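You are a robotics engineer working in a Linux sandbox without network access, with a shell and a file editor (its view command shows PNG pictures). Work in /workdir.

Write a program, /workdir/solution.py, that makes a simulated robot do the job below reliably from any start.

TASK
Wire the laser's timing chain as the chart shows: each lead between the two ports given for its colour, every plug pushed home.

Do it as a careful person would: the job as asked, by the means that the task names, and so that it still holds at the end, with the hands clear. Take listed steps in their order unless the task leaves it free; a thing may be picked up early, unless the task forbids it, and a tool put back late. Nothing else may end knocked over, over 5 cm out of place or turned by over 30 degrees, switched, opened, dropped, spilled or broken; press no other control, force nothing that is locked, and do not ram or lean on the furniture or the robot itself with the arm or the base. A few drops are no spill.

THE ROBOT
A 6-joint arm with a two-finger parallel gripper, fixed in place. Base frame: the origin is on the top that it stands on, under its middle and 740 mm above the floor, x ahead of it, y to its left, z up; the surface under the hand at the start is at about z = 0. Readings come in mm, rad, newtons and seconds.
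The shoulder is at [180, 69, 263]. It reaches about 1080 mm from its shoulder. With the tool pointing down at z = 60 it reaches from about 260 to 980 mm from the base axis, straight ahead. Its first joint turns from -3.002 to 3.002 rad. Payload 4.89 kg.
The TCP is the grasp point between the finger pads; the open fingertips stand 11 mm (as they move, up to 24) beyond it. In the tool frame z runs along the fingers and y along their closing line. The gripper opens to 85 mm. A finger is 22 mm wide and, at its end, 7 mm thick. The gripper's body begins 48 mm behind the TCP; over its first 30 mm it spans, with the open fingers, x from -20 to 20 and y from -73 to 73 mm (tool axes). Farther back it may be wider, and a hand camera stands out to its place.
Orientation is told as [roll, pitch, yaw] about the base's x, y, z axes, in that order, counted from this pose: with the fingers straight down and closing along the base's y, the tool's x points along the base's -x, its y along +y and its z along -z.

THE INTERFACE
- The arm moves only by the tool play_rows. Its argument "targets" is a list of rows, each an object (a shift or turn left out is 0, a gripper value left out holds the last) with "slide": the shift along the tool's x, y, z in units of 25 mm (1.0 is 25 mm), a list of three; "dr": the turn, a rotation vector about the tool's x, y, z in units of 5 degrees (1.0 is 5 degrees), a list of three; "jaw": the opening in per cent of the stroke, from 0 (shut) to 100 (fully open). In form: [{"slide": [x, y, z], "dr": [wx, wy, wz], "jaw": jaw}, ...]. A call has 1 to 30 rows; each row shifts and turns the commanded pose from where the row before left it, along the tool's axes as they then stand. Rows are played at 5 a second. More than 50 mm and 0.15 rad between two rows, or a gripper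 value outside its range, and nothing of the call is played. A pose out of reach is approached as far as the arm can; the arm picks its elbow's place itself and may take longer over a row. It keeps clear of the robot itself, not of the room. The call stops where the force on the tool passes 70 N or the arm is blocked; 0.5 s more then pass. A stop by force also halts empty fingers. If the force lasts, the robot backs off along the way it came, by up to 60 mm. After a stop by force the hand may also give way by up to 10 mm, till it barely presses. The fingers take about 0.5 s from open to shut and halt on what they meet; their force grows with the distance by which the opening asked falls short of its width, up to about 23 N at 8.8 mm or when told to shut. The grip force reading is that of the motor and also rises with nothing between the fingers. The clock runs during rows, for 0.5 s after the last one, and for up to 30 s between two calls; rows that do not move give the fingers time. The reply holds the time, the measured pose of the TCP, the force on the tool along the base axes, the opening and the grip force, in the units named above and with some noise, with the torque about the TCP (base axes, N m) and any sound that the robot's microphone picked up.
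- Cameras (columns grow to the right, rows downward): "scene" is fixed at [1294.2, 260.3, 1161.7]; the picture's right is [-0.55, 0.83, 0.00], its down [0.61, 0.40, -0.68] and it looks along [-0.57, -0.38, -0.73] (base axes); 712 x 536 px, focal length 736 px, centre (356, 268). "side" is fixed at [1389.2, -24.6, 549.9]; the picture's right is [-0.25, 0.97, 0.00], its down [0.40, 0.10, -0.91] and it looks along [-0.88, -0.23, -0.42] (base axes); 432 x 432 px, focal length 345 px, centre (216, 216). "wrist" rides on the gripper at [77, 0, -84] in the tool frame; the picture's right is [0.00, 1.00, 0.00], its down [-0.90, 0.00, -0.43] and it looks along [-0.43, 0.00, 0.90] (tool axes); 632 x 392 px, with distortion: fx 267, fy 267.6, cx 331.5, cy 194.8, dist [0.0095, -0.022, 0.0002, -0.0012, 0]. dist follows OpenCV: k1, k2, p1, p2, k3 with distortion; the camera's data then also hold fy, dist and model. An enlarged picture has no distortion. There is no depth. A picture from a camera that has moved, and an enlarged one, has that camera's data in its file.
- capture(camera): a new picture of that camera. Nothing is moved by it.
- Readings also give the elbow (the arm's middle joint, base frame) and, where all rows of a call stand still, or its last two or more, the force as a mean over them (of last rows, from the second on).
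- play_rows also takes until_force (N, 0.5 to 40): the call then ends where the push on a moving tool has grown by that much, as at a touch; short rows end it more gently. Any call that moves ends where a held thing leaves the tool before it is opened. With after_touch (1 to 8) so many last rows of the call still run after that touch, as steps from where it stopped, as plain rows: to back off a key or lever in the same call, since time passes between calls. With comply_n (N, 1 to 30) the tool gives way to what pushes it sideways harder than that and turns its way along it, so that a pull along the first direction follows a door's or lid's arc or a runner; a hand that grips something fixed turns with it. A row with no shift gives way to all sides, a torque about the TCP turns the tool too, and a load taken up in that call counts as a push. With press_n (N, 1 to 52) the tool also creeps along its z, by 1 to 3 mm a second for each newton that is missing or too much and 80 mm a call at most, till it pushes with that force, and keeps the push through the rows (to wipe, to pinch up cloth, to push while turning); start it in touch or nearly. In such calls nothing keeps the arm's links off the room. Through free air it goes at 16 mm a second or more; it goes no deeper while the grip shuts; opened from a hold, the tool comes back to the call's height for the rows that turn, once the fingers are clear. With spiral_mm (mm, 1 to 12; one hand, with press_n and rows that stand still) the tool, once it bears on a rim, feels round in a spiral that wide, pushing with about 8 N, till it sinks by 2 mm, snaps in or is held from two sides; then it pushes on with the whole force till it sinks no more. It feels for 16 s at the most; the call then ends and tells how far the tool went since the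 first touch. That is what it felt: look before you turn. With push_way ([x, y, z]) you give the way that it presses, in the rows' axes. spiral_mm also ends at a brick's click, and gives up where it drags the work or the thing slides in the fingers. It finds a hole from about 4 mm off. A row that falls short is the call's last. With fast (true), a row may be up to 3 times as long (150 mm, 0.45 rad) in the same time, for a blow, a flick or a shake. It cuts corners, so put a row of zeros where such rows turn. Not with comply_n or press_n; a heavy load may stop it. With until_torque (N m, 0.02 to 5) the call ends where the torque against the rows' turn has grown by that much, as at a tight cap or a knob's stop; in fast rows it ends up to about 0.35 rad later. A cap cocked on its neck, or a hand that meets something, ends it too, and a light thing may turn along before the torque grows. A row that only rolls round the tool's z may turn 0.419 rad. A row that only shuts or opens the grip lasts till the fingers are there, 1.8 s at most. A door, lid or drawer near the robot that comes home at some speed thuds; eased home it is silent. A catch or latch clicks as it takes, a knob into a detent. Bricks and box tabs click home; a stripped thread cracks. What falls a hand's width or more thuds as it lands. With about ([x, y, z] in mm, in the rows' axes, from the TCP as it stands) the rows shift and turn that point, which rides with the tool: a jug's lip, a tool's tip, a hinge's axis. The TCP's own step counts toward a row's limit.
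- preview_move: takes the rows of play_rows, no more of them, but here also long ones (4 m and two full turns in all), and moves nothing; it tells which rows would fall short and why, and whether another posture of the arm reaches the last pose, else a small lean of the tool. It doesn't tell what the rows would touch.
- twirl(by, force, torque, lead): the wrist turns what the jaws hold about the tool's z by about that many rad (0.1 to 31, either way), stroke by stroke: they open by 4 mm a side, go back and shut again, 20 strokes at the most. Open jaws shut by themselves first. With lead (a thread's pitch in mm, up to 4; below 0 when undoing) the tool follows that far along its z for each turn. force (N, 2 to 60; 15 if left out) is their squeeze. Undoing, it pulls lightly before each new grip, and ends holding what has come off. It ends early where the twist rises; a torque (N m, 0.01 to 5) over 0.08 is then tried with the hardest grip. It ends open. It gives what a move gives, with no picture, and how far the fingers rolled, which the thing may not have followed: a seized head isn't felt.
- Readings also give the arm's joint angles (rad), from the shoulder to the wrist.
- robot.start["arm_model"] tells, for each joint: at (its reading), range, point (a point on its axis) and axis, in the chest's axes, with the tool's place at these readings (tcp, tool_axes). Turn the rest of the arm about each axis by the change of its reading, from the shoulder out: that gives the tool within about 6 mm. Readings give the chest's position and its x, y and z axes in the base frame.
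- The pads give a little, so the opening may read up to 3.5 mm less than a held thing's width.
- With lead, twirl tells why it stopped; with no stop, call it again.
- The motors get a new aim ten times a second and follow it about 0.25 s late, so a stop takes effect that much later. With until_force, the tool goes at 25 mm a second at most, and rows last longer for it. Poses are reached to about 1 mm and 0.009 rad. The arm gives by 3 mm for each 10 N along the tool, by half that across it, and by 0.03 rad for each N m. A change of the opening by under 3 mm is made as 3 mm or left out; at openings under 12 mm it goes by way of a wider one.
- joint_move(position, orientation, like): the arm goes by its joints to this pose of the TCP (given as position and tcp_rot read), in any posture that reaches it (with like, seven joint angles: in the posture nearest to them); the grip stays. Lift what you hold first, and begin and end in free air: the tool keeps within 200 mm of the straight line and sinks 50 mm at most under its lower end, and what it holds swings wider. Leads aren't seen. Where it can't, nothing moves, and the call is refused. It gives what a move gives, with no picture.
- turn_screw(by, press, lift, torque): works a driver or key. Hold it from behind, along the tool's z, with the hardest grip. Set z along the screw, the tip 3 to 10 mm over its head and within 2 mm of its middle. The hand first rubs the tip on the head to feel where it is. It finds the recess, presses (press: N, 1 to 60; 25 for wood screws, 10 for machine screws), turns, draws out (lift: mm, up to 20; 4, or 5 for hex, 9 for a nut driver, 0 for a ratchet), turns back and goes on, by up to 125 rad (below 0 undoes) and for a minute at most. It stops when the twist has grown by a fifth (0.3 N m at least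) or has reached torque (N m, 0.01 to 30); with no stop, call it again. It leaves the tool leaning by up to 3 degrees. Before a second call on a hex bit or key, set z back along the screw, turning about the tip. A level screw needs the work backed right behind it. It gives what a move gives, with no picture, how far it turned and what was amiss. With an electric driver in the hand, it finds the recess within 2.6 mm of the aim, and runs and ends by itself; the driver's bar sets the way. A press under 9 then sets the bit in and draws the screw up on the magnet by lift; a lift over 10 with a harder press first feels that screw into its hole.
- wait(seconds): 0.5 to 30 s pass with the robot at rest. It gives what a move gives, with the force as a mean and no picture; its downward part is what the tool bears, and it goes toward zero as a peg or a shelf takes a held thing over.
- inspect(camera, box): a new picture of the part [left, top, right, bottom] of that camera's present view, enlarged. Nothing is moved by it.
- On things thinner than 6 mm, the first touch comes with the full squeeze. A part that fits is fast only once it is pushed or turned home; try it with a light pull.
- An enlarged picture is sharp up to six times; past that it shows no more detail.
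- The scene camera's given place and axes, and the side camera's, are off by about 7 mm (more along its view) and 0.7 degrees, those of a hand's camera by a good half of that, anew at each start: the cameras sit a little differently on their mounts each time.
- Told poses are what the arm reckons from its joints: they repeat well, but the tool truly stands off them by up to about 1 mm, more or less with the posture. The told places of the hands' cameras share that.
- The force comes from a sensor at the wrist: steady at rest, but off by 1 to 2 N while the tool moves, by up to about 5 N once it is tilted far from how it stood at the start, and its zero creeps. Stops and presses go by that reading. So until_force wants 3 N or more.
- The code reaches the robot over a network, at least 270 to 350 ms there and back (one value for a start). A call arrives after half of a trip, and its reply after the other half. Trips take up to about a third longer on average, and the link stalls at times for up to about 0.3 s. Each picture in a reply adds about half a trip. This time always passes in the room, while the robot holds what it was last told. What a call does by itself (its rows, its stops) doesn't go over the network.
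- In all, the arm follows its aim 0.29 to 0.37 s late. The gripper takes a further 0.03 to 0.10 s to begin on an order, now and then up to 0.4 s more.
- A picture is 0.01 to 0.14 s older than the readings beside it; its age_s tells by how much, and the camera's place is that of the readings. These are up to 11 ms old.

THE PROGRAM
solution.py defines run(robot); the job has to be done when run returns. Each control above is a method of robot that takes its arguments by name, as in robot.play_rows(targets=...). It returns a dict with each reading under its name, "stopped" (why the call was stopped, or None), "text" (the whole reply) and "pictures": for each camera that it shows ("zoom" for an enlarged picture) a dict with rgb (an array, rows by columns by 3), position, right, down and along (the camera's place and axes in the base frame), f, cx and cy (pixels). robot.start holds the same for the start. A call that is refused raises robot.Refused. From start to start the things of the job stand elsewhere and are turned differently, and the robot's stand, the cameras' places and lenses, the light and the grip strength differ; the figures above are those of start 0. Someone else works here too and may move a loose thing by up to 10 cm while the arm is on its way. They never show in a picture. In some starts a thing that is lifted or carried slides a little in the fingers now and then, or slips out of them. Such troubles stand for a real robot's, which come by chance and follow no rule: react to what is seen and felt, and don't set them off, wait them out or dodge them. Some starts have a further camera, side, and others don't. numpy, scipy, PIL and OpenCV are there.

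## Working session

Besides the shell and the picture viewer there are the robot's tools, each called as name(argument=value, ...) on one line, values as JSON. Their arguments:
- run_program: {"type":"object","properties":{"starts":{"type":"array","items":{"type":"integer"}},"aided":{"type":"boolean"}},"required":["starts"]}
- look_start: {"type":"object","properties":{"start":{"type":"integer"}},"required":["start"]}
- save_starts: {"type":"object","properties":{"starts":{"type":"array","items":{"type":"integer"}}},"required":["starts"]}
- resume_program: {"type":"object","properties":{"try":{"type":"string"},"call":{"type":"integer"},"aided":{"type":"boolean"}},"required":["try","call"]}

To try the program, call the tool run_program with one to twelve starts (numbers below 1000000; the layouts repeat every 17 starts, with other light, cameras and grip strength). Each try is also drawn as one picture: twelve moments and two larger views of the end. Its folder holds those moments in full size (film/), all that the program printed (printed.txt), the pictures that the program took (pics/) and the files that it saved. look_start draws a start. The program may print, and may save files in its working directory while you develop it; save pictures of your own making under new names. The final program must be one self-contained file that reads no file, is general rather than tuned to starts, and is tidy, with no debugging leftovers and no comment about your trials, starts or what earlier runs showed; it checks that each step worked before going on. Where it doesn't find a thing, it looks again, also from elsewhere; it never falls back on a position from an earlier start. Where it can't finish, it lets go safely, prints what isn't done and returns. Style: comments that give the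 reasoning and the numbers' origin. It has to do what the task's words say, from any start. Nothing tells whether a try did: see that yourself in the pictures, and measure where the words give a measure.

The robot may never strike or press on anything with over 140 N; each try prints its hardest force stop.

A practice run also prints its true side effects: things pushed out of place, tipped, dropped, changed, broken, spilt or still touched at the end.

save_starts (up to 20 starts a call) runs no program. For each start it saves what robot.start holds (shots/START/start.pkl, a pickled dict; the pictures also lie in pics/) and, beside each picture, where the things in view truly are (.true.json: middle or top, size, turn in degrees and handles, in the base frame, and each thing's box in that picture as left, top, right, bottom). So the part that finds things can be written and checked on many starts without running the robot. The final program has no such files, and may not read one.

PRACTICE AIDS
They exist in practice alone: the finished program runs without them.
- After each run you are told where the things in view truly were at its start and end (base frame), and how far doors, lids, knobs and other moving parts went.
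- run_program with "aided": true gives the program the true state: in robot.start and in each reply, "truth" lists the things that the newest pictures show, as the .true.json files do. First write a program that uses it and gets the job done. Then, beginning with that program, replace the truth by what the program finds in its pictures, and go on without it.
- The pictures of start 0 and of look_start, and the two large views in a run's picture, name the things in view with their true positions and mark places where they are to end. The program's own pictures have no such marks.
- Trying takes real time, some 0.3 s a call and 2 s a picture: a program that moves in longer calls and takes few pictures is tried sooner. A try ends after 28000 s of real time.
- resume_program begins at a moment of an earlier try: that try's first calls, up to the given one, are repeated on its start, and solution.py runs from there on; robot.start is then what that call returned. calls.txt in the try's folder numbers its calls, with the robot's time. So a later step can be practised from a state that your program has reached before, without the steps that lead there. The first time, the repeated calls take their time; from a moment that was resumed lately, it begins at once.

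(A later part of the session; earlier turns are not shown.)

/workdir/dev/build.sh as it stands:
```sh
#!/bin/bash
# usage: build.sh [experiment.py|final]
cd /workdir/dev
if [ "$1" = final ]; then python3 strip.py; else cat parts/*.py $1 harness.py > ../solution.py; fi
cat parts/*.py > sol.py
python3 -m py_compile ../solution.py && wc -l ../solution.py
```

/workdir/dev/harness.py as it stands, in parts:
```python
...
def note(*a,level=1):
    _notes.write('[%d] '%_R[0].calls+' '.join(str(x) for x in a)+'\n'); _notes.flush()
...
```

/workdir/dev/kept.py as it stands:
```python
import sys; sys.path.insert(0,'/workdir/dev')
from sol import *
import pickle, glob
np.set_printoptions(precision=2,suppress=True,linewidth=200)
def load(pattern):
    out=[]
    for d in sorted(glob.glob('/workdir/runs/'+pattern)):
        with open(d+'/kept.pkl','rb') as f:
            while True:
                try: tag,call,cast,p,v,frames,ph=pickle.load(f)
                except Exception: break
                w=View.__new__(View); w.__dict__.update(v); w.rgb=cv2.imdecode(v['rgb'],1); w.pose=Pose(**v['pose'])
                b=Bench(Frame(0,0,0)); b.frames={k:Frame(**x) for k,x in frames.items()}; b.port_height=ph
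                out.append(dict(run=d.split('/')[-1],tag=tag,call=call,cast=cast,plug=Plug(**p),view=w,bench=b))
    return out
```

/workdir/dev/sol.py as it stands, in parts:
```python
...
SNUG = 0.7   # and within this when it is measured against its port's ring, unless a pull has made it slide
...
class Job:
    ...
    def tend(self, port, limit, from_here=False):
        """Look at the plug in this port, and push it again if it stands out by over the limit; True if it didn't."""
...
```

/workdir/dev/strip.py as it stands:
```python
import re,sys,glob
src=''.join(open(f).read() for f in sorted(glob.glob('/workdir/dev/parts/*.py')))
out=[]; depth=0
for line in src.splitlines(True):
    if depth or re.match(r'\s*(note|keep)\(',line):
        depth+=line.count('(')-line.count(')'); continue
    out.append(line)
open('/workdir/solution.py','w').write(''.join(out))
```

```bash
cd /workdir/dev; sed -n 420,810p parts/70_job.py
```

```text
        """Swings about the bend that bring a plug into the open, the best first: (angle, how much nearer, the plug then).

        A leg that is only drawn back springs forward again. Swung aside about the bend, it stays.
        """
        fixed = [self.bench.port(other) for other in CHART[plug.colour] if other in self.bench.filled]
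        earlier = [other.tip for other in self.awkward if other.colour == plug.colour]
        options = []
        for angle, nearer in grid([-100, -75, -55, -40, -28, -18, 18, 28, 40, 55, 75, 100], [0, 40, -70, -150, -230]):
            moved = swung(Pose(plug.tip + nearer * unit(bend - plug.tip), plug.heading), bend, deg(angle))
            laid = Plug(plug.colour, moved.place, level(moved.heading))
            u, n, _ = self.bench.row.to_local(laid.tip)
            # These bounds keep the plug on the free part of the bench, before the row.
            if -400 < u < 400 and 70 < n < 420 and all(math.dist(laid.tip, place) < 0.77 * LEAD_LENGTH for place in fixed):
                grasp = posing(HOLDS[0].plug(plug.colour), laid.tip, laid.heading)
                room = min(self.bench.distance(laid.middle), self.arm.leeway([grasp, grasp.moved(UP * 60)]).min() + 100, 140)
                opening = min([math.dist(laid.tip, place) for place in fixed] + [200])
                cost = (abs(abs(angle) - 35) / 25 + abs(nearer) / 40 - room / 25 - opening / 50 + 30 * self.clutter(laid.middle)
                        + math.dist(laid.tip, self.bench.port(port)) / 300
                        + sum(2 for tip in earlier if math.dist(tip, laid.tip) < 50))
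                options.append((cost, deg(angle), nearer, laid))
        return [option[1:] for option in sorted(options, key=lambda option: option[0])]

    def layings(self, plug, port):
        """Ways to lay a plug down in the open, the best first: (a pinch, the way on from there)."""
        arm = self.arm
        end, direction = plug.cable[-1] if plug.cable else (plug.at(BOOT_END), plug.axis)
        bend = end - direction * (LEG - BOOT_END - 10 * len(plug.cable))
        clearings, pinches = self.clearings(plug, port, bend), list(itertools.islice(self.pinches(plug), 20))
        # Clearings from where the plug can go straight to its port come first.
        direct = (clearing for clearing in clearings[:36] if any(self.grasps(clearing[2], port)))
        for some in (itertools.islice(direct, 5), itertools.islice(direct, 5), clearings[:10]) if pinches else ():
            # The hand turns along with the cable, or less where the last joint would come to its end.
            for share, pinch, (angle, nearer, _) in itertools.product((1, 0.5, 0), pinches, some):
                pose, opening, skew, _ = pinch
                back, turn = unit((bend - pose.place) * [1, 1, 0]), share * (angle - deg(skew))
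                goal = swung(pose.moved(nearer * back + 2 * UP, heading=turn - angle), bend, angle)
                # If there is room, draw the plug out from under what lies on it; then lift it over the other leads.
                drawn = pose.moved(50 * back + 5 * UP)
                drawn = drawn if plug.under and self.can_come_down(drawn, opening) else pose.moved(15 * UP)
                start, lifted, above = arm.unwound([pose, drawn.moved(45 * UP), goal.moved(55 * UP)])
                if abs(above.heading - start.heading - turn) < 1 and self.can_come_down(goal, opening) \
                        and (way := arm.route(lifted, above)):
                    yield pinch, [drawn, lifted] + way + [goal]

    def lay_out(self, plug, port):
        """Take a plug that can't go to its port as it lies, and lay it down in the open."""
        arm = self.arm
        plug.cable = max([plug.cable] + [trace_cable(plug, view, self.cast) for view in self.recent], key=len)
        for (pose, opening, skew, radius), way in itertools.islice(self.layings(plug, port), 60):
            if arm.way_to(pose.moved(UP * 40), then=[pose] + way):
                note("  laying", self.bench.row.to_local(pose.place).round(), "to", self.bench.row.to_local(way[-1].place).round(), round(math.degrees(wrap(way[-1].heading - pose.heading))), "skew", skew, "r", radius, plug.under)
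                self.take(pose, opening, radius + 0.4 - pose.to_base(CORNER)[2], (radius / 2, 2 * radius + 2.5))
                done = arm.feel_along(way, SNAG)
                moved = plug.in_tool(pose.moved(0, heading=-deg(skew))).in_base(arm.now)
                self.loose = [moved if other is plug else other for other in self.loose]
                if not done:
                    self.missed.append(pose)
                    raise Mishap("the lead is caught")
                return self.let_go()
        self.awkward += [plug] * 4  # so that any other plug is tried before this one is again
        raise OutOfReach("neither the plug nor its cable can be reached")

    def take_seated(self, port, out):
        """Take hold of the plug that stands so far out of this port. Returns its way out of there, or None."""
        arm = self.arm
        for hold in HOLDS:
            held = hold.plug(COLOURS[port])
            for _, (*way_in, home) in itertools.islice(self.docks(port, held), 1):
                pose = self.at_port(port, held, home.roll, (0, out - PIN_END, 0))
                off = pose.moved(-22 * pose.axes[:, 2])
                way = arm.is_clear([off], 2.5) and arm.way_to(off, then=[pose, home])
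                if way and arm.move(way, jaw=OPEN + 3) and arm.move([pose], until_force=SNAG):
                    arm.grip(0)
                    if arm.width < 11:
                        return self.let_go()
                    arm.held = held
                    return way_in[::-1]
        return None

    def draw_out(self, port):
        """Unplug a lead whose other end is lost or out of reach, and draw it into the open by the plug from this port."""
        arm, place = self.arm, self.bench.port(port)
        self.bench.filled.remove(port)
        way_out = self.take_seated(port, 0.0)
        if not way_out:
            return self.bench.filled.add(port)
        self.recent, self.spots = [], []
        self.loose = [plug for plug in self.loose if plug.colour != COLOURS[port]]
        if arm.move(way_out, until_force=FIRM):
            # The farther the plug goes, the more of the lead comes after it.
            spots = sorted(self.bench.row.to_base(grid([-250, 0, 250], [280], [80])), key=lambda spot: -math.dist(spot, place))
            goals = [Pose(spot, math.atan2(*(spot - place)[1::-1]) + deg(aside), arm.now.tilt)
                     for spot in spots for aside in (0, 40, -40)]
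            ways = (arm.way_to(goal) for goal in goals if arm.is_clear([goal], 15, 15))
            arm.feel_along(next(filter(None, ways), [arm.now]), SNAG)
        self.put_down()

    def let_go(self):
        """Open the fingers and draw them off."""
        arm = self.arm
        opening = max(OPEN, arm.width + 6 * (arm.reading["gripper_force"] > 5))
        arm.grip(opening)
        arm.held = None
        now, along = arm.now, self.bench.row.axes[0]
        back, off = -level(now.heading), now.moved(-22 * now.axes[:, 2])
        ways = [[off, off.moved(shift)] for shift in (40 * UP + 10 * back, 40 * UP, 15 * UP + 60 * along)]
        ways += [[now.moved(60 * UP)], [off], [now.moved(-12 * now.axes[:, 2])]]
        clearance, leeway = min(arm.clearance([now], opening)[0] - 1, 3), min(arm.leeway([now])[0] - 4, 0)
        for way in ways:
            if arm.is_clear(steps_along(now, way, 15.0, 1.0), clearance, leeway, opening) and arm.reaches(way):
                arm.move(way, step=15)
                return

    def put_down(self):
        """Lower whatever the fingers hold onto the bench, away from the panels, and let go."""
        arm, axes = self.arm, self.bench.row.axes
        now = arm.now
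        if arm.width > 1 and arm.reading["gripper_force"] > 5 and now.to_base(CORNER)[2] > 15:
            out = max(130 - self.bench.row.to_local(now.place)[1], 0)
            for u, n in ((0, out), (100, out), (200, out), (0, 0)):
                over = replace(now, roll=0.0).moved([u, n, 0] @ axes)
                down = over.moved(UP * (5 - over.to_base(CORNER)[2]))
                way = arm.is_clear([over, down], 4) and arm.way_to(over, then=[down])
                if way:
                    if not arm.feel_along(way + [down], SNAG) and arm.now.apart(down) < 20:
                        arm.move([arm.now.moved(3 * UP)])  # the fingers aren't to open while they bear on something
                    break
        self.let_go()

    # ---- plugging in

    def carry(self, port, *shifts):
        """Bring the held plug to just before its port, beginning with the first of these shifts that will do."""
        arm = self.arm
        way = next(filter(None, (self.way_in(port, arm.held, [arm.now.moved(shift)], slack=5) for shift in shifts)), None)
        if not way:
            raise Mishap("the port can't be reached with the plug held so")
        if not arm.feel_along(way, SNAG):
            raise Mishap("the lead is caught" if arm.width > 11 else "the plug slipped out of the fingers")

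    def see_held(self):
        """Bring the held plug's place in the hand up to date; returns the picture."""
        arm = self.arm
        if arm.width < 11:
            raise Mishap("the plug slipped out of the fingers")
        view = arm.look(around(arm.now.to_base([-16, 0, 27]), 26))
        keep("before", self, view)
        seen = fit_held(arm.held, view, self.cast)
        note("  held", ((seen.tip - arm.held.tip) @ np.array([arm.held.axis, [0, 1, 0], np.cross([0, -1, 0], arm.held.axis)]).T).round(1),
             round(math.degrees(math.asin(seen.axis[2]) - math.asin(arm.held.axis[2])), 1), round(seen.score, 2), arm.width, arm.reading["gripper_force"])
        if seen.score < 0.33:
            raise Mishap("the plug has slid out of line in the fingers")
        arm.held = seen
        return view

    def port_offset(self, view, port):
        """How far (u, n, z) this picture shows the port from its surveyed place, going by its neighbours too."""
        bench, panel, offsets = self.bench, self.bench.panel(port), []
        for other, pixel in bench.sight_ports(view, bench.owner[port], 4).items():
            ray = view.ray(pixel)
            seen = view.place - ray * panel.to_local(view.place)[1] / (ray @ panel.axes[1])
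            offsets.append((seen - bench.port(other)) @ panel.axes.T)
        note("  ports", np.round(offsets, 1).tolist())
        return np.median(offsets + [np.zeros(3)] * (len(offsets) % 2 == 0), axis=0)

    def push(self, port, travel=7.6, stuck=12):
        """Push the held plug on, step by step. Returns whether it went home, and the tip's n at the first touch.

        In its port a plug gives by 3 mm while the force grows to 11 N, snaps in at 15 N, and is home `travel` after the
        first touch. Beside the port it doesn't give, and is left at the force `stuck`.
        """
        arm, panel = self.arm, self.bench.panel(port)
        arm.rest()
        zero = arm.force
        depths, forces = [panel.to_local(arm.now.to_base(arm.held.tip))[1]], [0.0]
        home, touch, gone, roll = False, None, -math.inf, arm.now.roll
        tilts = [self.at_port(port, arm.held, roll, (0, depths[0], 0)).tilt]
        while depths[-1] > (touch or 0) - 11 and forces[-1] < 28 and len(depths) < 34:
            # An instrument may slide from 17 N on, so the steps get shorter toward the end.
            step = 1.7 if forces[-1] < 7 else 1.2 if gone < travel - 1.8 or forces[-1] < 12 else 0.7
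            now, aim = arm.now, max(depths[-1] - GIVE * forces[-1] - step, -PIN_END)
            tilts.append(self.at_port(port, arm.held, roll, (0, aim, 0)).tilt)
            tip = now.to_base(arm.held.tip) - step * panel.axes[1]
            goal = now.moved(0, tilt=tilts[-1] - tilts[-2]).putting(arm.held.tip, tip)
            # Two rows that stand still make the force a mean.
            arm.reading = arm.robot.play_rows(targets=rows_for(now, [goal]) + [{}, {}])
            depths.append(panel.to_local(arm.now.to_base(arm.held.tip))[1])
            forces.append((arm.force - zero) @ panel.axes[1])
            if len(depths) > 3 and depths[-4] - depths[-1] < 0.5 and forces[-1] - forces[-4] < 1.5:
                home = gone > travel - 0.6  # the arm goes no farther
                break
            if touch is None and forces[-1] > 3.5:
                touch = depths[-1] if forces[-1] - forces[-2] > 4 else np.interp(3.5, forces[-2:], depths[-2:])
            if touch is not None:
                gone = touch - depths[-1]
                home = forces[-1] > 15 and gone > travel - 1.8 and (depths[-2] - depths[-1] < 0.7 or gone > travel + 1.5)
                if home or forces[-1] > stuck and gone < 1.2:
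                    break
        note("  push", home, " ".join(f"{d:.1f}/{f:.0f}" for d, f in zip(depths, forces)), ((arm.force - zero) @ panel.axes.T).round())
        arm.move([arm.now.moved(panel.axes[1] * GIVE * max(forces[-1], 0))])
        return home, touch

    def plug_in(self, port):
        """Push the held plug home from just before its port."""
        arm, panel = self.arm, self.bench.panel(port)
        planned = arm.held
        view = self.see_held()
        # If the plug has shifted in the fingers, the hand may need another way in.
        if math.dist(planned.tip, arm.held.tip) > 3.5 or planned.axis @ arm.held.axis < math.cos(deg(5)) \
                or port not in self.cramped and not arm.reaches([self.at_port(port, arm.held, arm.now.roll, (0, -PIN_END, 0))]):
            self.carry(port, 3 * panel.axes[1])
            view = self.see_held()
        before, offset = arm.now, self.port_offset(view, port)
        mouth = SQUEEZE[-1] if port in self.cramped else (0, 3, 0)
        # The port's mouth draws the pin in from 2 mm off.
        for aside, up in ((0, 0), (0, 0), (0, 2.2), (0, -2.2), (2.2, 0), (-2.2, 0)):
            start = self.at_port(port, arm.held, before.roll, offset + mouth + [aside, 0, up])
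            arm.move([start], until_force=SNAG)
            note("  start", ((arm.now.to_base(arm.held.tip) - self.bench.port(port)) @ panel.axes.T).round(1), (offset + mouth).round(1), round(math.degrees(start.tilt - math.asin(arm.held.axis[2])), 1), self.room([start, arm.now]).round(1), arm.reading["stopped"], "short" in arm.reading["text"])
            home, touch = self.push(port)
            if home:
                return
            out = max(4 - panel.to_local(arm.now.to_base(arm.held.tip))[1], 4)
            arm.move([start, before] if port in self.cramped else [arm.now.moved(panel.axes[1] * out)], until_force=FIRM)
            view = self.see_held()
            if touch is not None:
                # The touch tells how far along the line of sight the plug is, which a picture tells least well.
                sight = unit(arm.held.tip - view.pose.to_tool(view.place)) * [1, 0, 1]
                arm.held = replace(arm.held, tip=arm.held.tip + sight * np.clip(touch / (sight @ arm.held.axis), -4, 4))
        raise Mishap("the plug doesn't go into the port")

    def stands_out(self, port):
        """How far from home the hand camera sees this port's plug: infinite if the port is empty, None if it is hidden."""
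        view = self.arm.look([around(place, 14) for place in self.seated(port).at(np.array([5.0, 55.0]))])
        self.bench.follow(view, self.bench.owner[port])
        home = self.seated(port)
        keep("seated", self, view, home)
        # A plug that stands out may pass for one that is home if its collar is taken for its barrel, so the best fit counts.
        plug = max((fit_plug(self.seated(port, out), [view], self.cast, np.array([4, 1, 0.4, deg(2), deg(1 + out / 2)]))
                    for out in (0.0, 4.0, 8.0)), key=lambda plug: plug.score.sum())
        note("  sits", port, ((plug.tip - home.tip) @ self.bench.panel(port).axes.T).round(1), plug.score)
        # The barrel's sides have to be met, and its front or its rear.
        if plug.score[:2].mean() > 0.4 and max(plug.score[2], plug.score[4:].mean()) > 0.65:
            # The port's ring shares the picture's errors, and goes along when its instrument slides.
            note("  out", port, round((home.tip - plug.tip) @ home.axis - self.bench.ring_out(view, port), 1))
            return (home.tip - plug.tip) @ home.axis - self.bench.ring_out(view, port)
        return None if self.bench.see_port(view, port, 4) is None else math.inf

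    def check(self, port, limit, from_here=False):
        """What `stands_out` tells of this port. Where that is over the limit or hidden, other sides are tried."""
        arm, inward = self.arm, self.bench.panel(port).inward
        outs = [self.stands_out(port)] if from_here else []
        # Where the hand can't get over this port, a view of its nearest neighbour shows it too.
        middles = sorted((self.seated(other).middle for other in COLOURS), key=lambda at: math.dist(at, self.bench.port(port)))
        for middle, (aside, elevation) in itertools.product(middles[:2], ((0, 62), (-35, 55), (-65, 50), (25, 60), (-85, 40))):
            seen = [out for out in outs if out is not None]
            if seen and (seen[-1] < limit or len(seen) > 1):
                break
            if arm.travel(itertools.islice(arm.viewpoints(middle, inward + deg(aside), deg(elevation), 200, deg(8)), 50), 10):
                outs.append(self.stands_out(port))
        return min((out for out in outs if out is not None), default=None)

    def tend(self, port, limit, from_here=False):
        """Look at the plug in this port, and push it again if it stands out by over the limit; True if it didn't."""
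        # If no side shows the port, the last push, which was felt to go home, still stands.
        first = out = self.check(port, limit, from_here) or 0.0
        for allowed in (limit, HOME):
            if allowed < out < math.inf:
                self.bench.filled.remove(port)
                if self.take_seated(port, out):
                    self.push(port, out, stuck=20)
                    self.let_go()
                self.bench.filled.add(port)
                out = self.check(port, HOME, from_here=True) or 0.0
        self.proud.discard(port)
        if out == math.inf:
            self.bench.filled.remove(port)
        elif out > HOME:
            self.proud.add(port)
        return first <= limit

    def connect(self, plug, port):
        if not self.pick(plug, port):
            self.failures[plug.colour] += 0.5
            return self.lay_out(plug, port)
        self.loose.remove(plug)
        self.carry(port, 55 * UP, 35 * UP)
        try:
            self.plug_in(port)
        except Mishap:
            # The fingers may have slid off a plug that the port holds.
            self.put_down()
            if self.check(port, HOME) in (None, math.inf):
                raise
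        else:
            self.let_go()
        self.bench.filled.add(port)
        self.tend(port, HOME, from_here=True)
        if port not in self.bench.filled:
            raise Mishap("the plug doesn't stay in its port")
        # The lead's first plug may have been drawn out on the way; it is easier to get at before more leads lie on it.
        for other in set(CHART[plug.colour]) & self.bench.filled - {port}:
            self.tend(other, SNUG)
            if other not in self.bench.filled:
                raise Mishap(f"its other plug has come out of {other}")

    def wire(self):
        """Fill the ports that can be filled."""
        row = self.bench.row
        lookouts = [(row.to_base([u, n, 0]), elevation) for u, n, elevation in LOOKOUTS]
        unsearched = list(lookouts)
        while any(map(self.open_ports, CHART)):
            choice = self.choose()
            # A begun lead's other plug is sought at once, before more leads lie on it.
            missing = [colour for colour in CHART if len(self.open_ports(colour)) in ((1,) if choice else (1, 2))
                       and all(plug.colour != colour for plug in self.loose)]
            if missing and unsearched:
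                self.look_down(*unsearched.pop(0))
                continue
            if stand_ins := list(filter(None, map(self.lost_end, missing))):
                self.loose += stand_ins
                self.awkward += stand_ins
                continue
            if begun := [port for colour in missing for port in set(CHART[colour]) & self.bench.filled]:
                print(f"{COLOURS[begun[0]]} lead: its loose end is not found")
                self.failures[COLOURS[begun[0]]] += 3
                self.draw_out(begun[0])
                unsearched = [(self.arm.now.place, 85)] + lookouts
                continue
            if not choice:
                return
            plug, port = choice
            stale = plug.view not in self.recent
            if stale or all(math.dist(plug.at(70.0), spot) > 100 for spot in self.spots):
                self.look_down(plug.at(70.0))
                self.loose = [other for other in self.loose if not (stale and other is plug)]
                continue
            note("==", plug.colour, port, row.to_local(plug.middle)[:2].round(), round(math.degrees(wrap(plug.heading - row.inward))), round(plug.score, 2), plug.under or "")
            unsearched = list(lookouts)
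            try:
                self.connect(plug, port)
            except Mishap as mishap:
                print(f"{plug.colour} lead to {port}: {mishap}")
                self.failures[plug.colour] += 1
                if isinstance(mishap, NoPlug):
                    self.phantoms.append(plug)
                    self.loose = [other for other in self.loose if other is not plug]
                self.recent, self.spots = [], []
                self.put_down()
                for other in set(CHART[plug.colour]) & self.bench.filled if isinstance(mishap, OutOfReach) else ():
                    self.draw_out(other)
                unsearched.insert(0, (self.arm.now.place, 85))

    def run(self):
        self.arm.grip(OPEN)
        for u, n, elevation in LOOKOUTS[:4]:
            self.look_down(self.bench.row.to_base([u, n, 0]), elevation)
        self.plan_order()
        # Work on one lead may draw another's plug out, so all are looked at again until none has needed a hand.
        for limit in (SNUG, 2 * SNUG, HOME, HOME):
            self.wire()
            if all([self.tend(port, limit) for port in self.bench.owner if port in self.bench.filled]):
                return

    def withdraw(self):
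        """Take the hand up over the open bench."""
        row = self.bench.row
        self.arm.travel(Pose(row.to_base([u, n, 250]), row.inward) for u, n in ((0, 200), (100, 150), (100, 300)))


def run(robot):
    arm = Arm(robot)
    try:
        job = Job(arm, survey(arm))
    except Unfinished as reason:
        print(f"Not done: no lead is wired, as {reason}.")
        return
    try:
        job.run()
    except robot.Refused as refusal:
        print(f"The robot refused a step: {refusal}")
        job.put_down()
    job.withdraw()
    missing = [port for port in COLOURS if port not in job.bench.filled - job.proud]
    print(f"Not done: no plug is home in {', '.join(missing)}." if missing else "All twelve plugs are home.")
```

```bash
cd /workdir/dev; ./build.sh empty.py; cp -r parts old/parts_v36; cat harness.py | head -80; cat t49.py | head -50
```

```text
2040 ../solution.py

# ===================== development harness (not part of the final program) =====================
import pickle as _pickle, time as _time
np.set_printoptions(precision=2, suppress=True, linewidth=200)
class _Recorder:
    def __init__(self, robot):
        self._r = robot; self.Refused = robot.Refused; self.start = robot.start; self.calls = 0
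        self._f = open('log.pkl', 'wb'); self._put('start', {}, robot.start)
    def _put(self, name, kw, rep):
        if isinstance(rep, dict):
            rep = dict(rep)
            rep['pictures'] = {k: dict(v, rgb=cv2.imencode('.webp', v['rgb'], [cv2.IMWRITE_WEBP_QUALITY, 97])[1]) for k, v in rep.get('pictures', {}).items()}
        _pickle.dump((name, kw, rep), self._f); self._f.flush()
    def __getattr__(self, name):
        def call(**kw):
            try: rep = getattr(self._r, name)(**kw)
            except self.Refused as e:
                self._put(name, kw, str(e)); print('REFUSED', name, e); raise
            self.calls += 1
            self._put(name, kw, rep)
            return rep
        return call
_real_run = run
def run(robot):
    t = _time.time(); c = _time.process_time()
    try: _real_run(_Recorder(robot))
    finally: print('real %.0f s, cpu %.0f s' % (_time.time() - t, _time.process_time() - c))
_R=[None]
_init=_Recorder.__init__
def _init2(self,robot): _init(self,robot); _R[0]=self
_Recorder.__init__=_init2
_notes=open('notes.txt','w')
def note(*a,level=1):
    _notes.write('[%d] '%_R[0].calls+' '.join(str(x) for x in a)+'\n'); _notes.flush()
_print=print
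def print(*a): note('!!',*a); _print(*a)
_kept=open('kept.pkl','wb')
def keep(tag,job,view,plug=None):
    p=plug or job.arm.held or Plug('red',UP,UP)
    _pickle.dump((tag,_R[0].calls,job.cast,dict(colour=p.colour,tip=p.tip,axis=p.axis),vars(view)|{'leads':None,'filled':set(job.bench.filled),'pose':vars(getattr(view,'pose',job.arm.now)),'rgb':cv2.imencode('.webp',view.rgb,[cv2.IMWRITE_WEBP_QUALITY, 101 if tag!='down' else 100])[1]},
        {k:vars(f) for k,f in job.bench.frames.items()},job.bench.port_height),_kept); _kept.flush()
from kept import *
import logs
np.set_printoptions(precision=1,suppress=True,linewidth=200)
for run in sys.argv[1:]:
    ks=load(run); bench=ks[0]['bench']
    L=logs.read(run,False)
    last={}
    for i,(n,kw,rep) in enumerate(L):
        if isinstance(rep,dict) and rep.get('truth'):
            for t in rep['truth']:
                if 'plug' in t['name']:
                    m=np.array(t['centre'])
                    for port in COLOURS:
                        if COLOURS[port] in t['name']:
                            d=(m-bench.port(port))@bench.panel(port).axes.T-[0,17,0]
                            if np.abs(d).max()<15: last.setdefault(port,[]).append((i,d))
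    print(run,' '.join(f"{p}:{v[-1][1][0]:.0f},{v[-1][1][1]:.0f}" for p,v in last.items()))
```

run_program(starts=[5100,5101,5102,5104,5105,5107,5108,5110], aided=true)

```text
start 5100: the program ran to its end; ended at 950 s after 491 calls; force stops 0; side effects: none; picture: runs/047_start5100/film.png
truly, at the start (base frame, mm): green lead middle [746.0, -208.0, 3.0]; green plug middle [610.0, -123.0, 6.0], turned 63.0 degrees; green plug middle [592.0, -162.0, 6.0], turned 65.0 degrees; white lead middle [364.0, -169.0, 3.0]; white plug middle [476.0, -55.0, 7.0], turned -65.0 degrees; white plug middle [502.0, -89.0, 7.0], turned -130.0 degrees; red lead middle [726.0, -263.0, 3.0]; red plug middle [571.0, -246.0, 6.0], turned -93.0 degrees; red plug middle [564.0, -275.0, 6.0], turned -90.0 degrees; orange lead middle [276.0, -120.0, 4.0]; orange plug middle [424.0, -187.0, 7.0], turned 25.0 degrees; orange plug middle [396.0, -225.0, 7.0], turned -118.0 degrees; yellow lead middle [782.0, -323.0, 3.0]; yellow plug middle [622.0, -331.0, 7.0], turned 93.0 degrees; yellow plug middle [630.0, -373.0, 7.0], turned 59.0 degrees; blue lead middle [194.0, -388.0, 3.0]
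truly, at the end (base frame, mm): green lead middle [531.0, -324.0, 17.0]; green plug middle [370.0, -438.0, 40.0], turned 2.0 degrees; green plug middle [545.0, -438.0, 40.0], turned 171.0 degrees; white lead middle [297.0, -345.0, 23.0]; white plug middle [155.0, -438.0, 40.0], turned 85.0 degrees; white plug middle [455.0, -438.0, 40.0], turned 17.0 degrees; red lead middle [730.0, -314.0, 19.0]; red plug middle [635.0, -438.0, 40.0], turned 15.0 degrees; red plug middle [821.0, -421.0, 40.0], turned 10.0 degrees; orange lead middle [252.0, -289.0, 16.0]; orange plug middle [210.0, -438.0, 40.0], turned 34.0 degrees; orange plug middle [310.0, -438.0, 40.0], turned 177.0 degrees; yellow lead middle [713.0, -317.0, 14.0]; yellow plug middle [761.0, -423.0, 40.0], turned 157.0 degrees; yellow plug middle [591.0, -438.0, 39.0], turned 110.0 degrees; blue lead middle [287.0, -392.0, 19.0]
All twelve plugs are home.
real 710 s, cpu 80 s

start 5101: the program ran to its end; ended at 881 s after 467 calls; force stops 0; side effects: none; picture: runs/047_start5101/film.png
truly, at the start (base frame, mm): green lead middle [839.0, -145.0, 3.0]; green plug middle [678.0, -124.0, 7.0], turned 82.0 degrees; green plug middle [683.0, -163.0, 7.0], turned 92.0 degrees; white lead middle [343.0, -104.0, 3.0]; white plug middle [496.0, -59.0, 7.0], turned 107.0 degrees; white plug middle [503.0, -101.0, 7.0], turned -91.0 degrees; red lead middle [674.0, -97.0, 4.0]; red plug middle [531.0, -165.0, 7.0], turned -52.0 degrees; red plug middle [556.0, -200.0, 7.0], turned -52.0 degrees; orange lead middle [290.0, -264.0, 4.0]; orange plug middle [453.0, -244.0, 6.0], turned 95.0 degrees; orange plug middle [443.0, -293.0, 6.0], turned 87.0 degrees; yellow lead middle [735.0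, -253.0, 3.0]; yellow plug middle [582.0, -308.0, 7.0], turned -62.0 degrees; yellow plug middle [605.0, -344.0, 7.0], turned 115.0 degrees; blue lead middle [221.0, -283.0, 3.0]
truly, at the end (base frame, mm): green lead middle [464.0, -236.0, 16.0]; green plug middle [370.0, -388.0, 40.0], turned 174.0 degrees; green plug middle [545.0, -388.0, 40.0], turned 154.0 degrees; white lead middle [306.0, -273.0, 19.0]; white plug middle [155.0, -388.0, 40.0], turned 127.0 degrees; white plug middle [455.0, -388.0, 40.0], turned 149.0 degrees; red lead middle [722.0, -256.0, 19.0]; red plug middle [815.0, -388.0, 40.0], turned 24.0 degrees; red plug middle [635.0, -388.0, 40.0], turned 30.0 degrees; orange lead middle [217.0, -257.0, 14.0]; orange plug middle [210.0, -388.0, 40.0], turned 2.0 degrees; orange plug middle [310.0, -388.0, 40.0], turned 3.0 degrees; yellow lead middle [683.0, -252.0, 14.0]; yellow plug middle [755.0, -388.0, 40.0], turned 28.0 degrees; yellow plug middle [590.0, -388.0, 40.0], turned 140.0 degrees; blue lead middle [295.0, -315.0, 22.0]
All twelve plugs are home.
real 665 s, cpu 67 s

start 5102: the program ran to its end; ended at 1123 s after 605 calls; force stops 0; side effects: none; picture: runs/047_start5102/film.png
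truly, at the start (base frame, mm): green lead middle [699.0, 75.0, 3.0]; green plug middle [556.0, 2.0, 7.0], turned -45.0 degrees; green plug middle [581.0, -33.0, 7.0], turned 114.0 degrees; white lead middle [254.0, -31.0, 3.0]; white plug middle [414.0, -33.0, 7.0], turned 90.0 degrees; white plug middle [407.0, -76.0, 7.0], turned -108.0 degrees; red lead middle [648.0, -178.0, 3.0]; red plug middle [490.0, -152.0, 7.0], turned -82.0 degrees; red plug middle [489.0, -195.0, 7.0], turned 78.0 degrees; orange lead middle [167.0, -181.0, 3.0]; orange plug middle [320.0, -132.0, 7.0], turned 109.0 degrees; orange plug middle [327.0, -175.0, 7.0], turned -89.0 degrees; yellow lead middle [726.0, -287.0, 3.0]; yellow plug middle [576.0, -256.0, 7.0], turned -103.0 degrees; yellow plug middle [563.0, -297.0, 7.0], turned 69.0 degrees; blue lead middle [192.0, -314.0, 3.0]
truly, at the end (base frame, mm): green lead middle [410.0, -200.0, 20.0]; green plug middle [320.0, -338.0, 40.0], turned 174.0 degrees; green plug middle [495.0, -338.0, 40.0], turned 169.0 degrees; white lead middle [252.0, -236.0, 13.0]; white plug middle [105.0, -338.0, 40.0], turned 0.0 degrees; white plug middle [405.0, -338.0, 40.0], turned 23.0 degrees; red lead middle [672.0, -198.0, 15.0]; red plug middle [765.0, -338.0, 39.0], turned 106.0 degrees; red plug middle [585.0, -338.0, 39.0], turned 73.0 degrees; orange lead middle [210.0, -188.0, 16.0]; orange plug middle [160.0, -338.0, 40.0], turned -1.0 degrees; orange plug middle [260.0, -338.0, 40.0], turned 142.0 degrees; yellow lead middle [637.0, -204.0, 15.0]; yellow plug middle [705.0, -338.0, 39.0], turned 41.0 degrees; yellow plug middle [540.0, -338.0, 40.0], turned 2.0 degrees; blue lead middle [248.0, -262.0, 15.0]
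blue lead to TRIG: the port can't be reached with the plug held so
white lead to CH 2: the lead is caught
white lead to CH 2: the port can't be reached with the plug held so
All twelve plugs are home.
real 849 s, cpu 90 s

start 5104: the program ran to its end; ended at 993 s after 511 calls; force stops 0; side effects: none; picture: runs/047_start5104/film.png
truly, at the start (base frame, mm): green lead middle [505.0, -556.0, 3.0]; green plug middle [432.0, -413.0, 7.0], turned -135.0 degrees; green plug middle [397.0, -438.0, 7.0], turned 24.0 degrees; white lead middle [198.0, -111.0, 3.0]; white plug middle [288.0, -243.0, 7.0], turned 36.0 degrees; white plug middle [250.0, -262.0, 7.0], turned -162.0 degrees; red lead middle [297.0, -598.0, 3.0]; red plug middle [241.0, -444.0, 6.0], turned 26.0 degrees; red plug middle [205.0, -471.0, 6.0], turned 26.0 degrees; orange lead middle [111.0, -240.0, 3.0]; orange plug middle [232.0, -345.0, 7.0], turned 50.0 degrees; orange plug middle [199.0, -374.0, 7.0], turned -148.0 degrees; yellow lead middle [325.0, -775.0, 3.0]; yellow plug middle [309.0, -615.0, 7.0], turned 7.0 degrees; yellow plug middle [266.0, -626.0, 7.0], turned -133.0 degrees; blue lead middle [-44.0, -316.0, 3.0]
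truly, at the end (base frame, mm): green lead middle [221.0, -441.0, 30.0]; green plug middle [58.0, -466.0, 40.0], turned 132.0 degrees; green plug middle [182.0, -589.0, 40.0], turned 11.0 degrees; white lead middle [34.0, -334.0, 18.0]; white plug middle [-94.0, -314.0, 40.0], turned -45.0 degrees; white plug middle [118.0, -525.0, 40.0], turned 132.0 degrees; red lead middle [408.0, -696.0, 16.0]; red plug middle [373.0, -780.0, 40.0], turned 134.0 degrees; red plug middle [246.0, -653.0, 40.0], turned 132.0 degrees; orange lead middle [84.0, -280.0, 15.0]; orange plug middle [-55.0, -353.0, 40.0], turned -44.0 degrees; orange plug middle [16.0, -423.0, 40.0], turned -44.0 degrees; yellow lead middle [339.0, -712.0, 10.0]; yellow plug middle [330.0, -737.0, 40.0], turned -41.0 degrees; yellow plug middle [214.0, -621.0, 40.0], turned -44.0 degrees; blue lead middle [38.0, -359.0, 15.0]
All twelve plugs are home.
real 759 s, cpu 91 s

start 5105: the program ran to its end; ended at 1090 s after 520 calls; force stops 0; side effects: none; picture: runs/047_start5105/film.png
truly, at the start (base frame, mm): green lead middle [700.0, 5.0, 3.0]; green plug middle [553.0, -59.0, 7.0], turned -49.0 degrees; green plug middle [575.0, -96.0, 7.0], turned 111.0 degrees; white lead middle [300.0, -70.0, 3.0]; white plug middle [461.0, -39.0, 6.0], turned 93.0 degrees; white plug middle [456.0, -83.0, 6.0], turned 93.0 degrees; red lead middle [723.0, -288.0, 4.0]; red plug middle [592.0, -187.0, 7.0], turned -116.0 degrees; red plug middle [584.0, -222.0, 7.0], turned 105.0 degrees; orange lead middle [336.0, -149.0, 3.0]; orange plug middle [486.0, -205.0, 6.0], turned -114.0 degrees; orange plug middle [466.0, -242.0, 6.0], turned -118.0 degrees; yellow lead middle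 [656.0, -285.0, 3.0]; yellow plug middle [492.0, -301.0, 7.0], turned -72.0 degrees; yellow plug middle [511.0, -344.0, 7.0], turned 97.0 degrees; blue lead middle [248.0, -324.0, 3.0]
truly, at the end (base frame, mm): green lead middle [462.0, -237.0, 15.0]; green plug middle [370.0, -388.0, 40.0], turned 178.0 degrees; green plug middle [545.0, -388.0, 40.0], turned 156.0 degrees; white lead middle [303.0, -272.0, 23.0]; white plug middle [155.0, -388.0, 40.0], turned 41.0 degrees; white plug middle [455.0, -388.0, 40.0], turned 7.0 degrees; red lead middle [769.0, -308.0, 21.0]; red plug middle [635.0, -388.0, 40.0], turned -174.0 degrees; red plug middle [818.0, -345.0, 40.0], turned 179.0 degrees; orange lead middle [268.0, -240.0, 15.0]; orange plug middle [210.0, -388.0, 40.0], turned 176.0 degrees; orange plug middle [310.0, -388.0, 40.0], turned 177.0 degrees; yellow lead middle [711.0, -293.0, 14.0]; yellow plug middle [758.0, -345.0, 40.0], turned 38.0 degrees; yellow plug middle [590.0, -388.0, 40.0], turned 170.0 degrees; blue lead middle [300.0, -297.0, 26.0]
green lead to GATE: the fingers came down on something
All twelve plugs are home.
real 827 s, cpu 94 s

start 5107: the program ran to its end; ended at 1018 s after 526 calls; force stops 0; side effects: none; picture: runs/047_start5107/film.png
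truly, at the start (base frame, mm): green lead middle [838.0, -11.0, 3.0]; green plug middle [681.0, 18.0, 7.0], turned -82.0 degrees; green plug middle [679.0, -25.0, 7.0], turned 77.0 degrees; white lead middle [245.0, -24.0, 3.0]; white plug middle [386.0, 59.0, 7.0], turned -79.0 degrees; white plug middle [396.0, 17.0, 7.0], turned 107.0 degrees; red lead middle [622.0, -248.0, 3.0]; red plug middle [468.0, -211.0, 7.0], turned 78.0 degrees; red plug middle [459.0, -253.0, 7.0], turned 34.0 degrees; orange lead middle [317.0, -2.0, 4.0]; orange plug middle [471.0, -51.0, 6.0], turned -113.0 degrees; orange plug middle [449.0, -89.0, 7.0], turned -112.0 degrees; yellow lead middle [815.0, -228.0, 3.0]; yellow plug middle [658.0, -193.0, 7.0], turned -53.0 degrees; yellow plug middle [656.0, -246.0, 7.0], turned 114.0 degrees; blue lead middle [236.0, -205.0, 3.0]
truly, at the end (base frame, mm): green lead middle [423.0, -205.0, 25.0]; green plug middle [370.0, -288.0, 40.0], turned 3.0 degrees; green plug middle [545.0, -288.0, 40.0], turned 104.0 degrees; white lead middle [307.0, -172.0, 15.0]; white plug middle [154.0, -255.0, 40.0], turned -11.0 degrees; white plug middle [455.0, -288.0, 40.0], turned 4.0 degrees; red lead middle [745.0, -247.0, 20.0]; red plug middle [815.0, -288.0, 40.0], turned -1.0 degrees; red plug middle [635.0, -288.0, 40.0], turned 0.0 degrees; orange lead middle [298.0, -155.0, 16.0]; orange plug middle [208.0, -266.0, 40.0], turned 168.0 degrees; orange plug middle [310.0, -288.0, 40.0], turned -177.0 degrees; yellow lead middle [743.0, -194.0, 16.0]; yellow plug middle [755.0, -288.0, 40.0], turned 179.0 degrees; yellow plug middle [590.0, -288.0, 40.0], turned 9.0 degrees; blue lead middle [276.0, -203.0, 16.0]
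blue lead to TRIG: the port can't be reached with the plug held so
All twelve plugs are home.
real 820 s, cpu 92 s

start 5108: the program ran to its end; ended at 999 s after 508 calls; force stops 0; side effects: none; picture: runs/047_start5108/film.png
truly, at the start (base frame, mm): green lead middle [591.0, -154.0, 3.0]; green plug middle [451.0, -231.0, 7.0], turned -43.0 degrees; green plug middle [477.0, -266.0, 7.0], turned 116.0 degrees; white lead middle [243.0, -65.0, 3.0]; white plug middle [395.0, -115.0, 7.0], turned 67.0 degrees; white plug middle [380.0, -149.0, 7.0], turned -152.0 degrees; red lead middle [810.0, -188.0, 3.0]; red plug middle [652.0, -213.0, 7.0], turned 140.0 degrees; red plug middle [664.0, -254.0, 7.0], turned 114.0 degrees; orange lead middle [355.0, -51.0, 3.0]; orange plug middle [503.0, -114.0, 7.0], turned 108.0 degrees; orange plug middle [481.0, -151.0, 7.0], turned 71.0 degrees; yellow lead middle [730.0, -201.0, 3.0]; yellow plug middle [590.0, -277.0, 6.0], turned 127.0 degrees; yellow plug middle [614.0, -312.0, 6.0], turned 129.0 degrees; blue lead middle [220.0, -288.0, 3.0]
truly, at the end (base frame, mm): green lead middle [468.0, -304.0, 16.0]; green plug middle [370.0, -388.0, 39.0], turned 32.0 degrees; green plug middle [545.0, -388.0, 40.0], turned 18.0 degrees; white lead middle [310.0, -267.0, 20.0]; white plug middle [156.0, -372.0, 40.0], turned 3.0 degrees; white plug middle [455.0, -388.0, 40.0], turned 15.0 degrees; red lead middle [743.0, -258.0, 17.0]; red plug middle [818.0, -373.0, 40.0], turned 178.0 degrees; red plug middle [635.0, -388.0, 40.0], turned 178.0 degrees; orange lead middle [275.0, -233.0, 14.0]; orange plug middle [211.0, -375.0, 40.0], turned 175.0 degrees; orange plug middle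 [310.0, -388.0, 40.0], turned 32.0 degrees; yellow lead middle [699.0, -260.0, 17.0]; yellow plug middle [757.0, -373.0, 40.0], turned 9.0 degrees; yellow plug middle [590.0, -388.0, 40.0], turned 173.0 degrees; blue lead middle [303.0, -293.0, 17.0]
blue lead to TRIG: the fingers came down on something
All twelve plugs are home.
real 764 s, cpu 92 s

start 5110: the program ran to its end; ended at 882 s after 466 calls; force stops 0; side effects: none; picture: runs/047_start5110/film.png
truly, at the start (base frame, mm): green lead middle [822.0, -247.0, 3.0]; green plug middle [691.0, -154.0, 7.0], turned -71.0 degrees; green plug middle [671.0, -192.0, 7.0], turned 16.0 degrees; white lead middle [221.0, -223.0, 3.0]; white plug middle [359.0, -143.0, 7.0], turned 121.0 degrees; white plug middle [376.0, -183.0, 7.0], turned -77.0 degrees; red lead middle [806.0, -351.0, 3.0]; red plug middle [651.0, -313.0, 7.0], turned 63.0 degrees; red plug middle [646.0, -357.0, 6.0], turned -95.0 degrees; orange lead middle [306.0, -329.0, 3.0]; orange plug middle [450.0, -259.0, 7.0], turned -172.0 degrees; orange plug middle [463.0, -300.0, 7.0], turned 109.0 degrees; yellow lead middle [730.0, -342.0, 5.0]; yellow plug middle [576.0, -373.0, 7.0], turned 98.0 degrees; yellow plug middle [590.0, -413.0, 7.0], turned 106.0 degrees; blue lead middle [208.0, -456.0, 3.0]
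truly, at the end (base frame, mm): green lead middle [462.0, -301.0, 20.0]; green plug middle [370.0, -438.0, 40.0], turned 179.0 degrees; green plug middle [545.0, -438.0, 40.0], turned 14.0 degrees; white lead middle [302.0, -334.0, 22.0]; white plug middle [155.0, -438.0, 40.0], turned -4.0 degrees; white plug middle [455.0, -438.0, 40.0], turned 5.0 degrees; red lead middle [791.0, -352.0, 16.0]; red plug middle [822.0, -423.0, 40.0], turned 179.0 degrees; red plug middle [635.0, -438.0, 40.0], turned 10.0 degrees; orange lead middle [241.0, -292.0, 15.0]; orange plug middle [210.0, -438.0, 40.0], turned 5.0 degrees; orange plug middle [310.0, -438.0, 40.0], turned 6.0 degrees; yellow lead middle [755.0, -345.0, 21.0]; yellow plug middle [762.0, -422.0, 40.0], turned -5.0 degrees; yellow plug middle [590.0, -438.0, 40.0], turned 2.0 degrees; blue lead middle [278.0, -415.0, 12.0]
All twelve plugs are home.
real 662 s, cpu 69 s
```

```bash
cd /workdir/dev; for r in $(ls ../runs | grep ^047); do f=$(find ../runs/$r -name notes.txt); echo "$r: $(grep '  out' $f | awk '{printf "%s:%s ", $3 ($5==""?"":$4), ($5==""?$4:$5)}')"; done; python3 t49.py $(ls ../runs | grep ^047)
```

```text
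047_start5100: B:0.3 Q-SWITCH:0.4 B:0.3 D:0.2 TRIG:-0.4 D:0.2 MONITOR:-1.3 CH1:-0.2 MONITOR:-0.2 A:0.5 LAMP:1.1 A:0.0 C:0.2 GATE:-0.7 C:0.2 E:-0.2 CH2:0.2 E:-0.0 LAMP:0.2 Q-SWITCH:-0.1 A:0.2 B:0.2 C:0.2 D:0.1 E:-0.1 GATE:-0.1 MONITOR:-0.0 CH1:-0.3 CH2:0.0 TRIG:-0.4 
047_start5101: B:-0.2 Q-SWITCH:0.2 B:-0.1 MONITOR:-0.5 CH1:-0.5 MONITOR:-0.3 A:-0.0 LAMP:0.4 A:-0.2 D:-0.6 TRIG:-0.1 D:-0.0 E:0.1 CH2:0.5 E:0.1 C:0.1 GATE:-0.5 C:0.3 LAMP:0.1 Q-SWITCH:-0.1 A:0.1 B:-0.0 C:0.3 D:0.0 E:0.1 GATE:-0.1 MONITOR:-0.2 CH1:-0.3 CH2:-0.0 TRIG:-0.1 
047_start5102: B:-0.2 Q-SWITCH:1.1 B:-0.2 D:0.1 TRIG:0.7 D:-0.2 A:0.5 LAMP:1.5 A:0.4 E:-0.1 CH2:-0.1 E:-0.0 MONITOR:-0.1 CH1:-0.4 MONITOR:-0.1 C:-0.4 GATE:-0.3 C:-0.2 LAMP:0.4 Q-SWITCH:-0.0 A:0.2 B:0.0 C:0.0 D:0.2 E:0.0 GATE:0.0 MONITOR:-0.1 CH1:-0.3 CH2:-0.0 TRIG:0.4 
047_start5104: Q-SWITCH:-0.2 B:-0.6 Q-SWITCH:-0.6 A:-0.4 LAMP:-0.2 A:-0.2 C:-0.2 GATE:-0.6 C:-0.0 D:-0.3 TRIG:-1.2 D:-0.0 E:-0.1 CH2:-0.5 E:-0.2 MONITOR:-0.7 CH1:-0.6 MONITOR:-0.4 LAMP:-0.6 Q-SWITCH:-0.4 A:-0.2 B:-0.0 C:0.0 D:-0.0 E:-0.2 GATE:0.1 MONITOR:-0.8 CH1:-0.3 CH2:-0.0 TRIG:-0.3 
047_start5105: MONITOR:-0.4 CH1:-0.2 MONITOR:-0.2 B:-0.1 Q-SWITCH:0.6 B:-0.1 D:-0.3 TRIG:0.0 D:0.1 C:0.1 GATE:-0.4 C:0.0 E:-0.1 CH2:0.2 E:-0.1 LAMP:-0.1 A:-0.9 LAMP:-0.1 LAMP:0.0 Q-SWITCH:0.0 A:-0.5 B:0.1 C:0.2 D:-0.0 E:-0.2 GATE:0.0 MONITOR:-0.0 CH1:-0.3 CH2:-0.3 TRIG:-0.1 
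047_start5107: B:0.1 Q-SWITCH:-0.3 B:0.1 A:-0.2 LAMP:-0.6 A:-0.3 D:-1.2 TRIG:0.0 D:-0.2 C:-1.2 GATE:-0.8 C:-0.2 E:-0.2 CH2:0.3 E:-0.1 MONITOR:-1.1 CH1:-0.7 MONITOR:-0.5 LAMP:-0.6 Q-SWITCH:-0.5 A:-0.2 B:0.0 C:-0.2 D:-0.1 E:-0.1 GATE:-0.3 MONITOR:-0.4 CH1:-0.4 CH2:0.1 TRIG:-0.1 
047_start5108: D:0.1 TRIG:-0.6 D:0.1 MONITOR:0.3 CH1:-0.3 MONITOR:0.1 B:-0.7 Q-SWITCH:-0.5 B:-0.2 E:-0.4 CH2:0.1 E:-0.2 GATE:0.4 C:-0.5 GATE:0.3 A:-0.0 LAMP:0.1 A:0.2 LAMP:-0.3 Q-SWITCH:-0.3 A:0.0 B:0.1 C:-0.0 D:0.1 E:-0.0 GATE:0.5 MONITOR:0.3 CH1:-0.4 CH2:-0.1 TRIG:-0.2 
047_start5110: B:-0.2 Q-SWITCH:-0.8 B:0.1 D:0.1 TRIG:-0.2 D:0.1 MONITOR:-0.6 CH1:-0.3 MONITOR:-0.3 A:0.0 LAMP:-0.2 A:-0.2 C:-0.2 GATE:-0.1 C:-0.2 E:-0.4 CH2:-0.1 E:-0.1 LAMP:-0.4 Q-SWITCH:-0.4 A:-0.1 B:0.1 C:-0.1 D:0.0 E:-0.1 GATE:-0.1 MONITOR:-0.1 CH1:-0.2 CH2:-0.3 TRIG:-0.2 
047_start5100 B:1,1 Q-SWITCH:0,1 MONITOR:-0,-0 CH 1:-0,1 A:-0,1 LAMP:0,0 C:-0,0 GATE:-0,-0 E:-0,0 CH 2:-0,0
047_start5101 B:-1,-0 Q-SWITCH:-1,-0 MONITOR:-0,-0 CH 1:-1,-0 A:-1,-0 LAMP:-1,-0 E:-1,-0 CH 2:-1,-0 C:-1,-0 GATE:-0,-0
047_start5102 B:-0,-0 Q-SWITCH:-0,-1 A:-0,-0 LAMP:-0,-0 E:-0,-1 CH 2:-0,-0 MONITOR:-0,-1 CH 1:-0,-0 C:-0,-0 GATE:-0,-1
047_start5104 Q-SWITCH:-0,-1 B:0,-1 A:1,-1 LAMP:0,-1 C:0,-1 GATE:0,-2 E:-0,-1 CH 2:0,-1 MONITOR:0,-1 CH 1:1,-1
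047_start5105 MONITOR:-0,0 CH 1:-0,1 B:-0,1 Q-SWITCH:-0,0 C:-0,1 GATE:-0,0 E:-0,0 CH 2:-0,1 LAMP:-0,1 A:-0,1
047_start5107 B:0,-1 Q-SWITCH:0,0 A:0,-1 LAMP:0,0 C:0,-1 GATE:-0,-1 E:0,-1 CH 2:-0,-1 MONITOR:-0,-1 CH 1:-0,-1
047_start5108 MONITOR:0,-1 CH 1:1,-1 B:0,-1 Q-SWITCH:-0,-0 E:0,-1 CH 2:1,-1 GATE:0,-1 C:0,-1 A:0,-1 LAMP:1,-1
047_start5110 B:-0,1 Q-SWITCH:0,0 MONITOR:-0,0 CH 1:0,0 A:-0,1 LAMP:0,0 C:-0,1 GATE:-0,0 E:-0,1 CH 2:0,0
```

```bash
cd /workdir/dev; cat > exp_repush.py <<'EOF'

# experiment: push every seated plug again at the end, as if it had crept out by 1 mm
_run = Job.run
def _forced(self):
    _run(self)
    real = Job.check
    for port in list(self.bench.owner):
        first = [True]
        def check(self, port, limit, from_here=False):
            out = real(self, port, limit, from_here)
            if first and out is not None and out < 1:
                first.pop(); return 1.0
            return out
        Job.check = check
        note("FORCED", port)
        self.tend(port, SNUG)
    Job.check = real
    for port in self.bench.owner: self.check(port, SNUG)
Job.run = _forced
EOF
./build.sh exp_repush.py
```

```text
2058 ../solution.py
```

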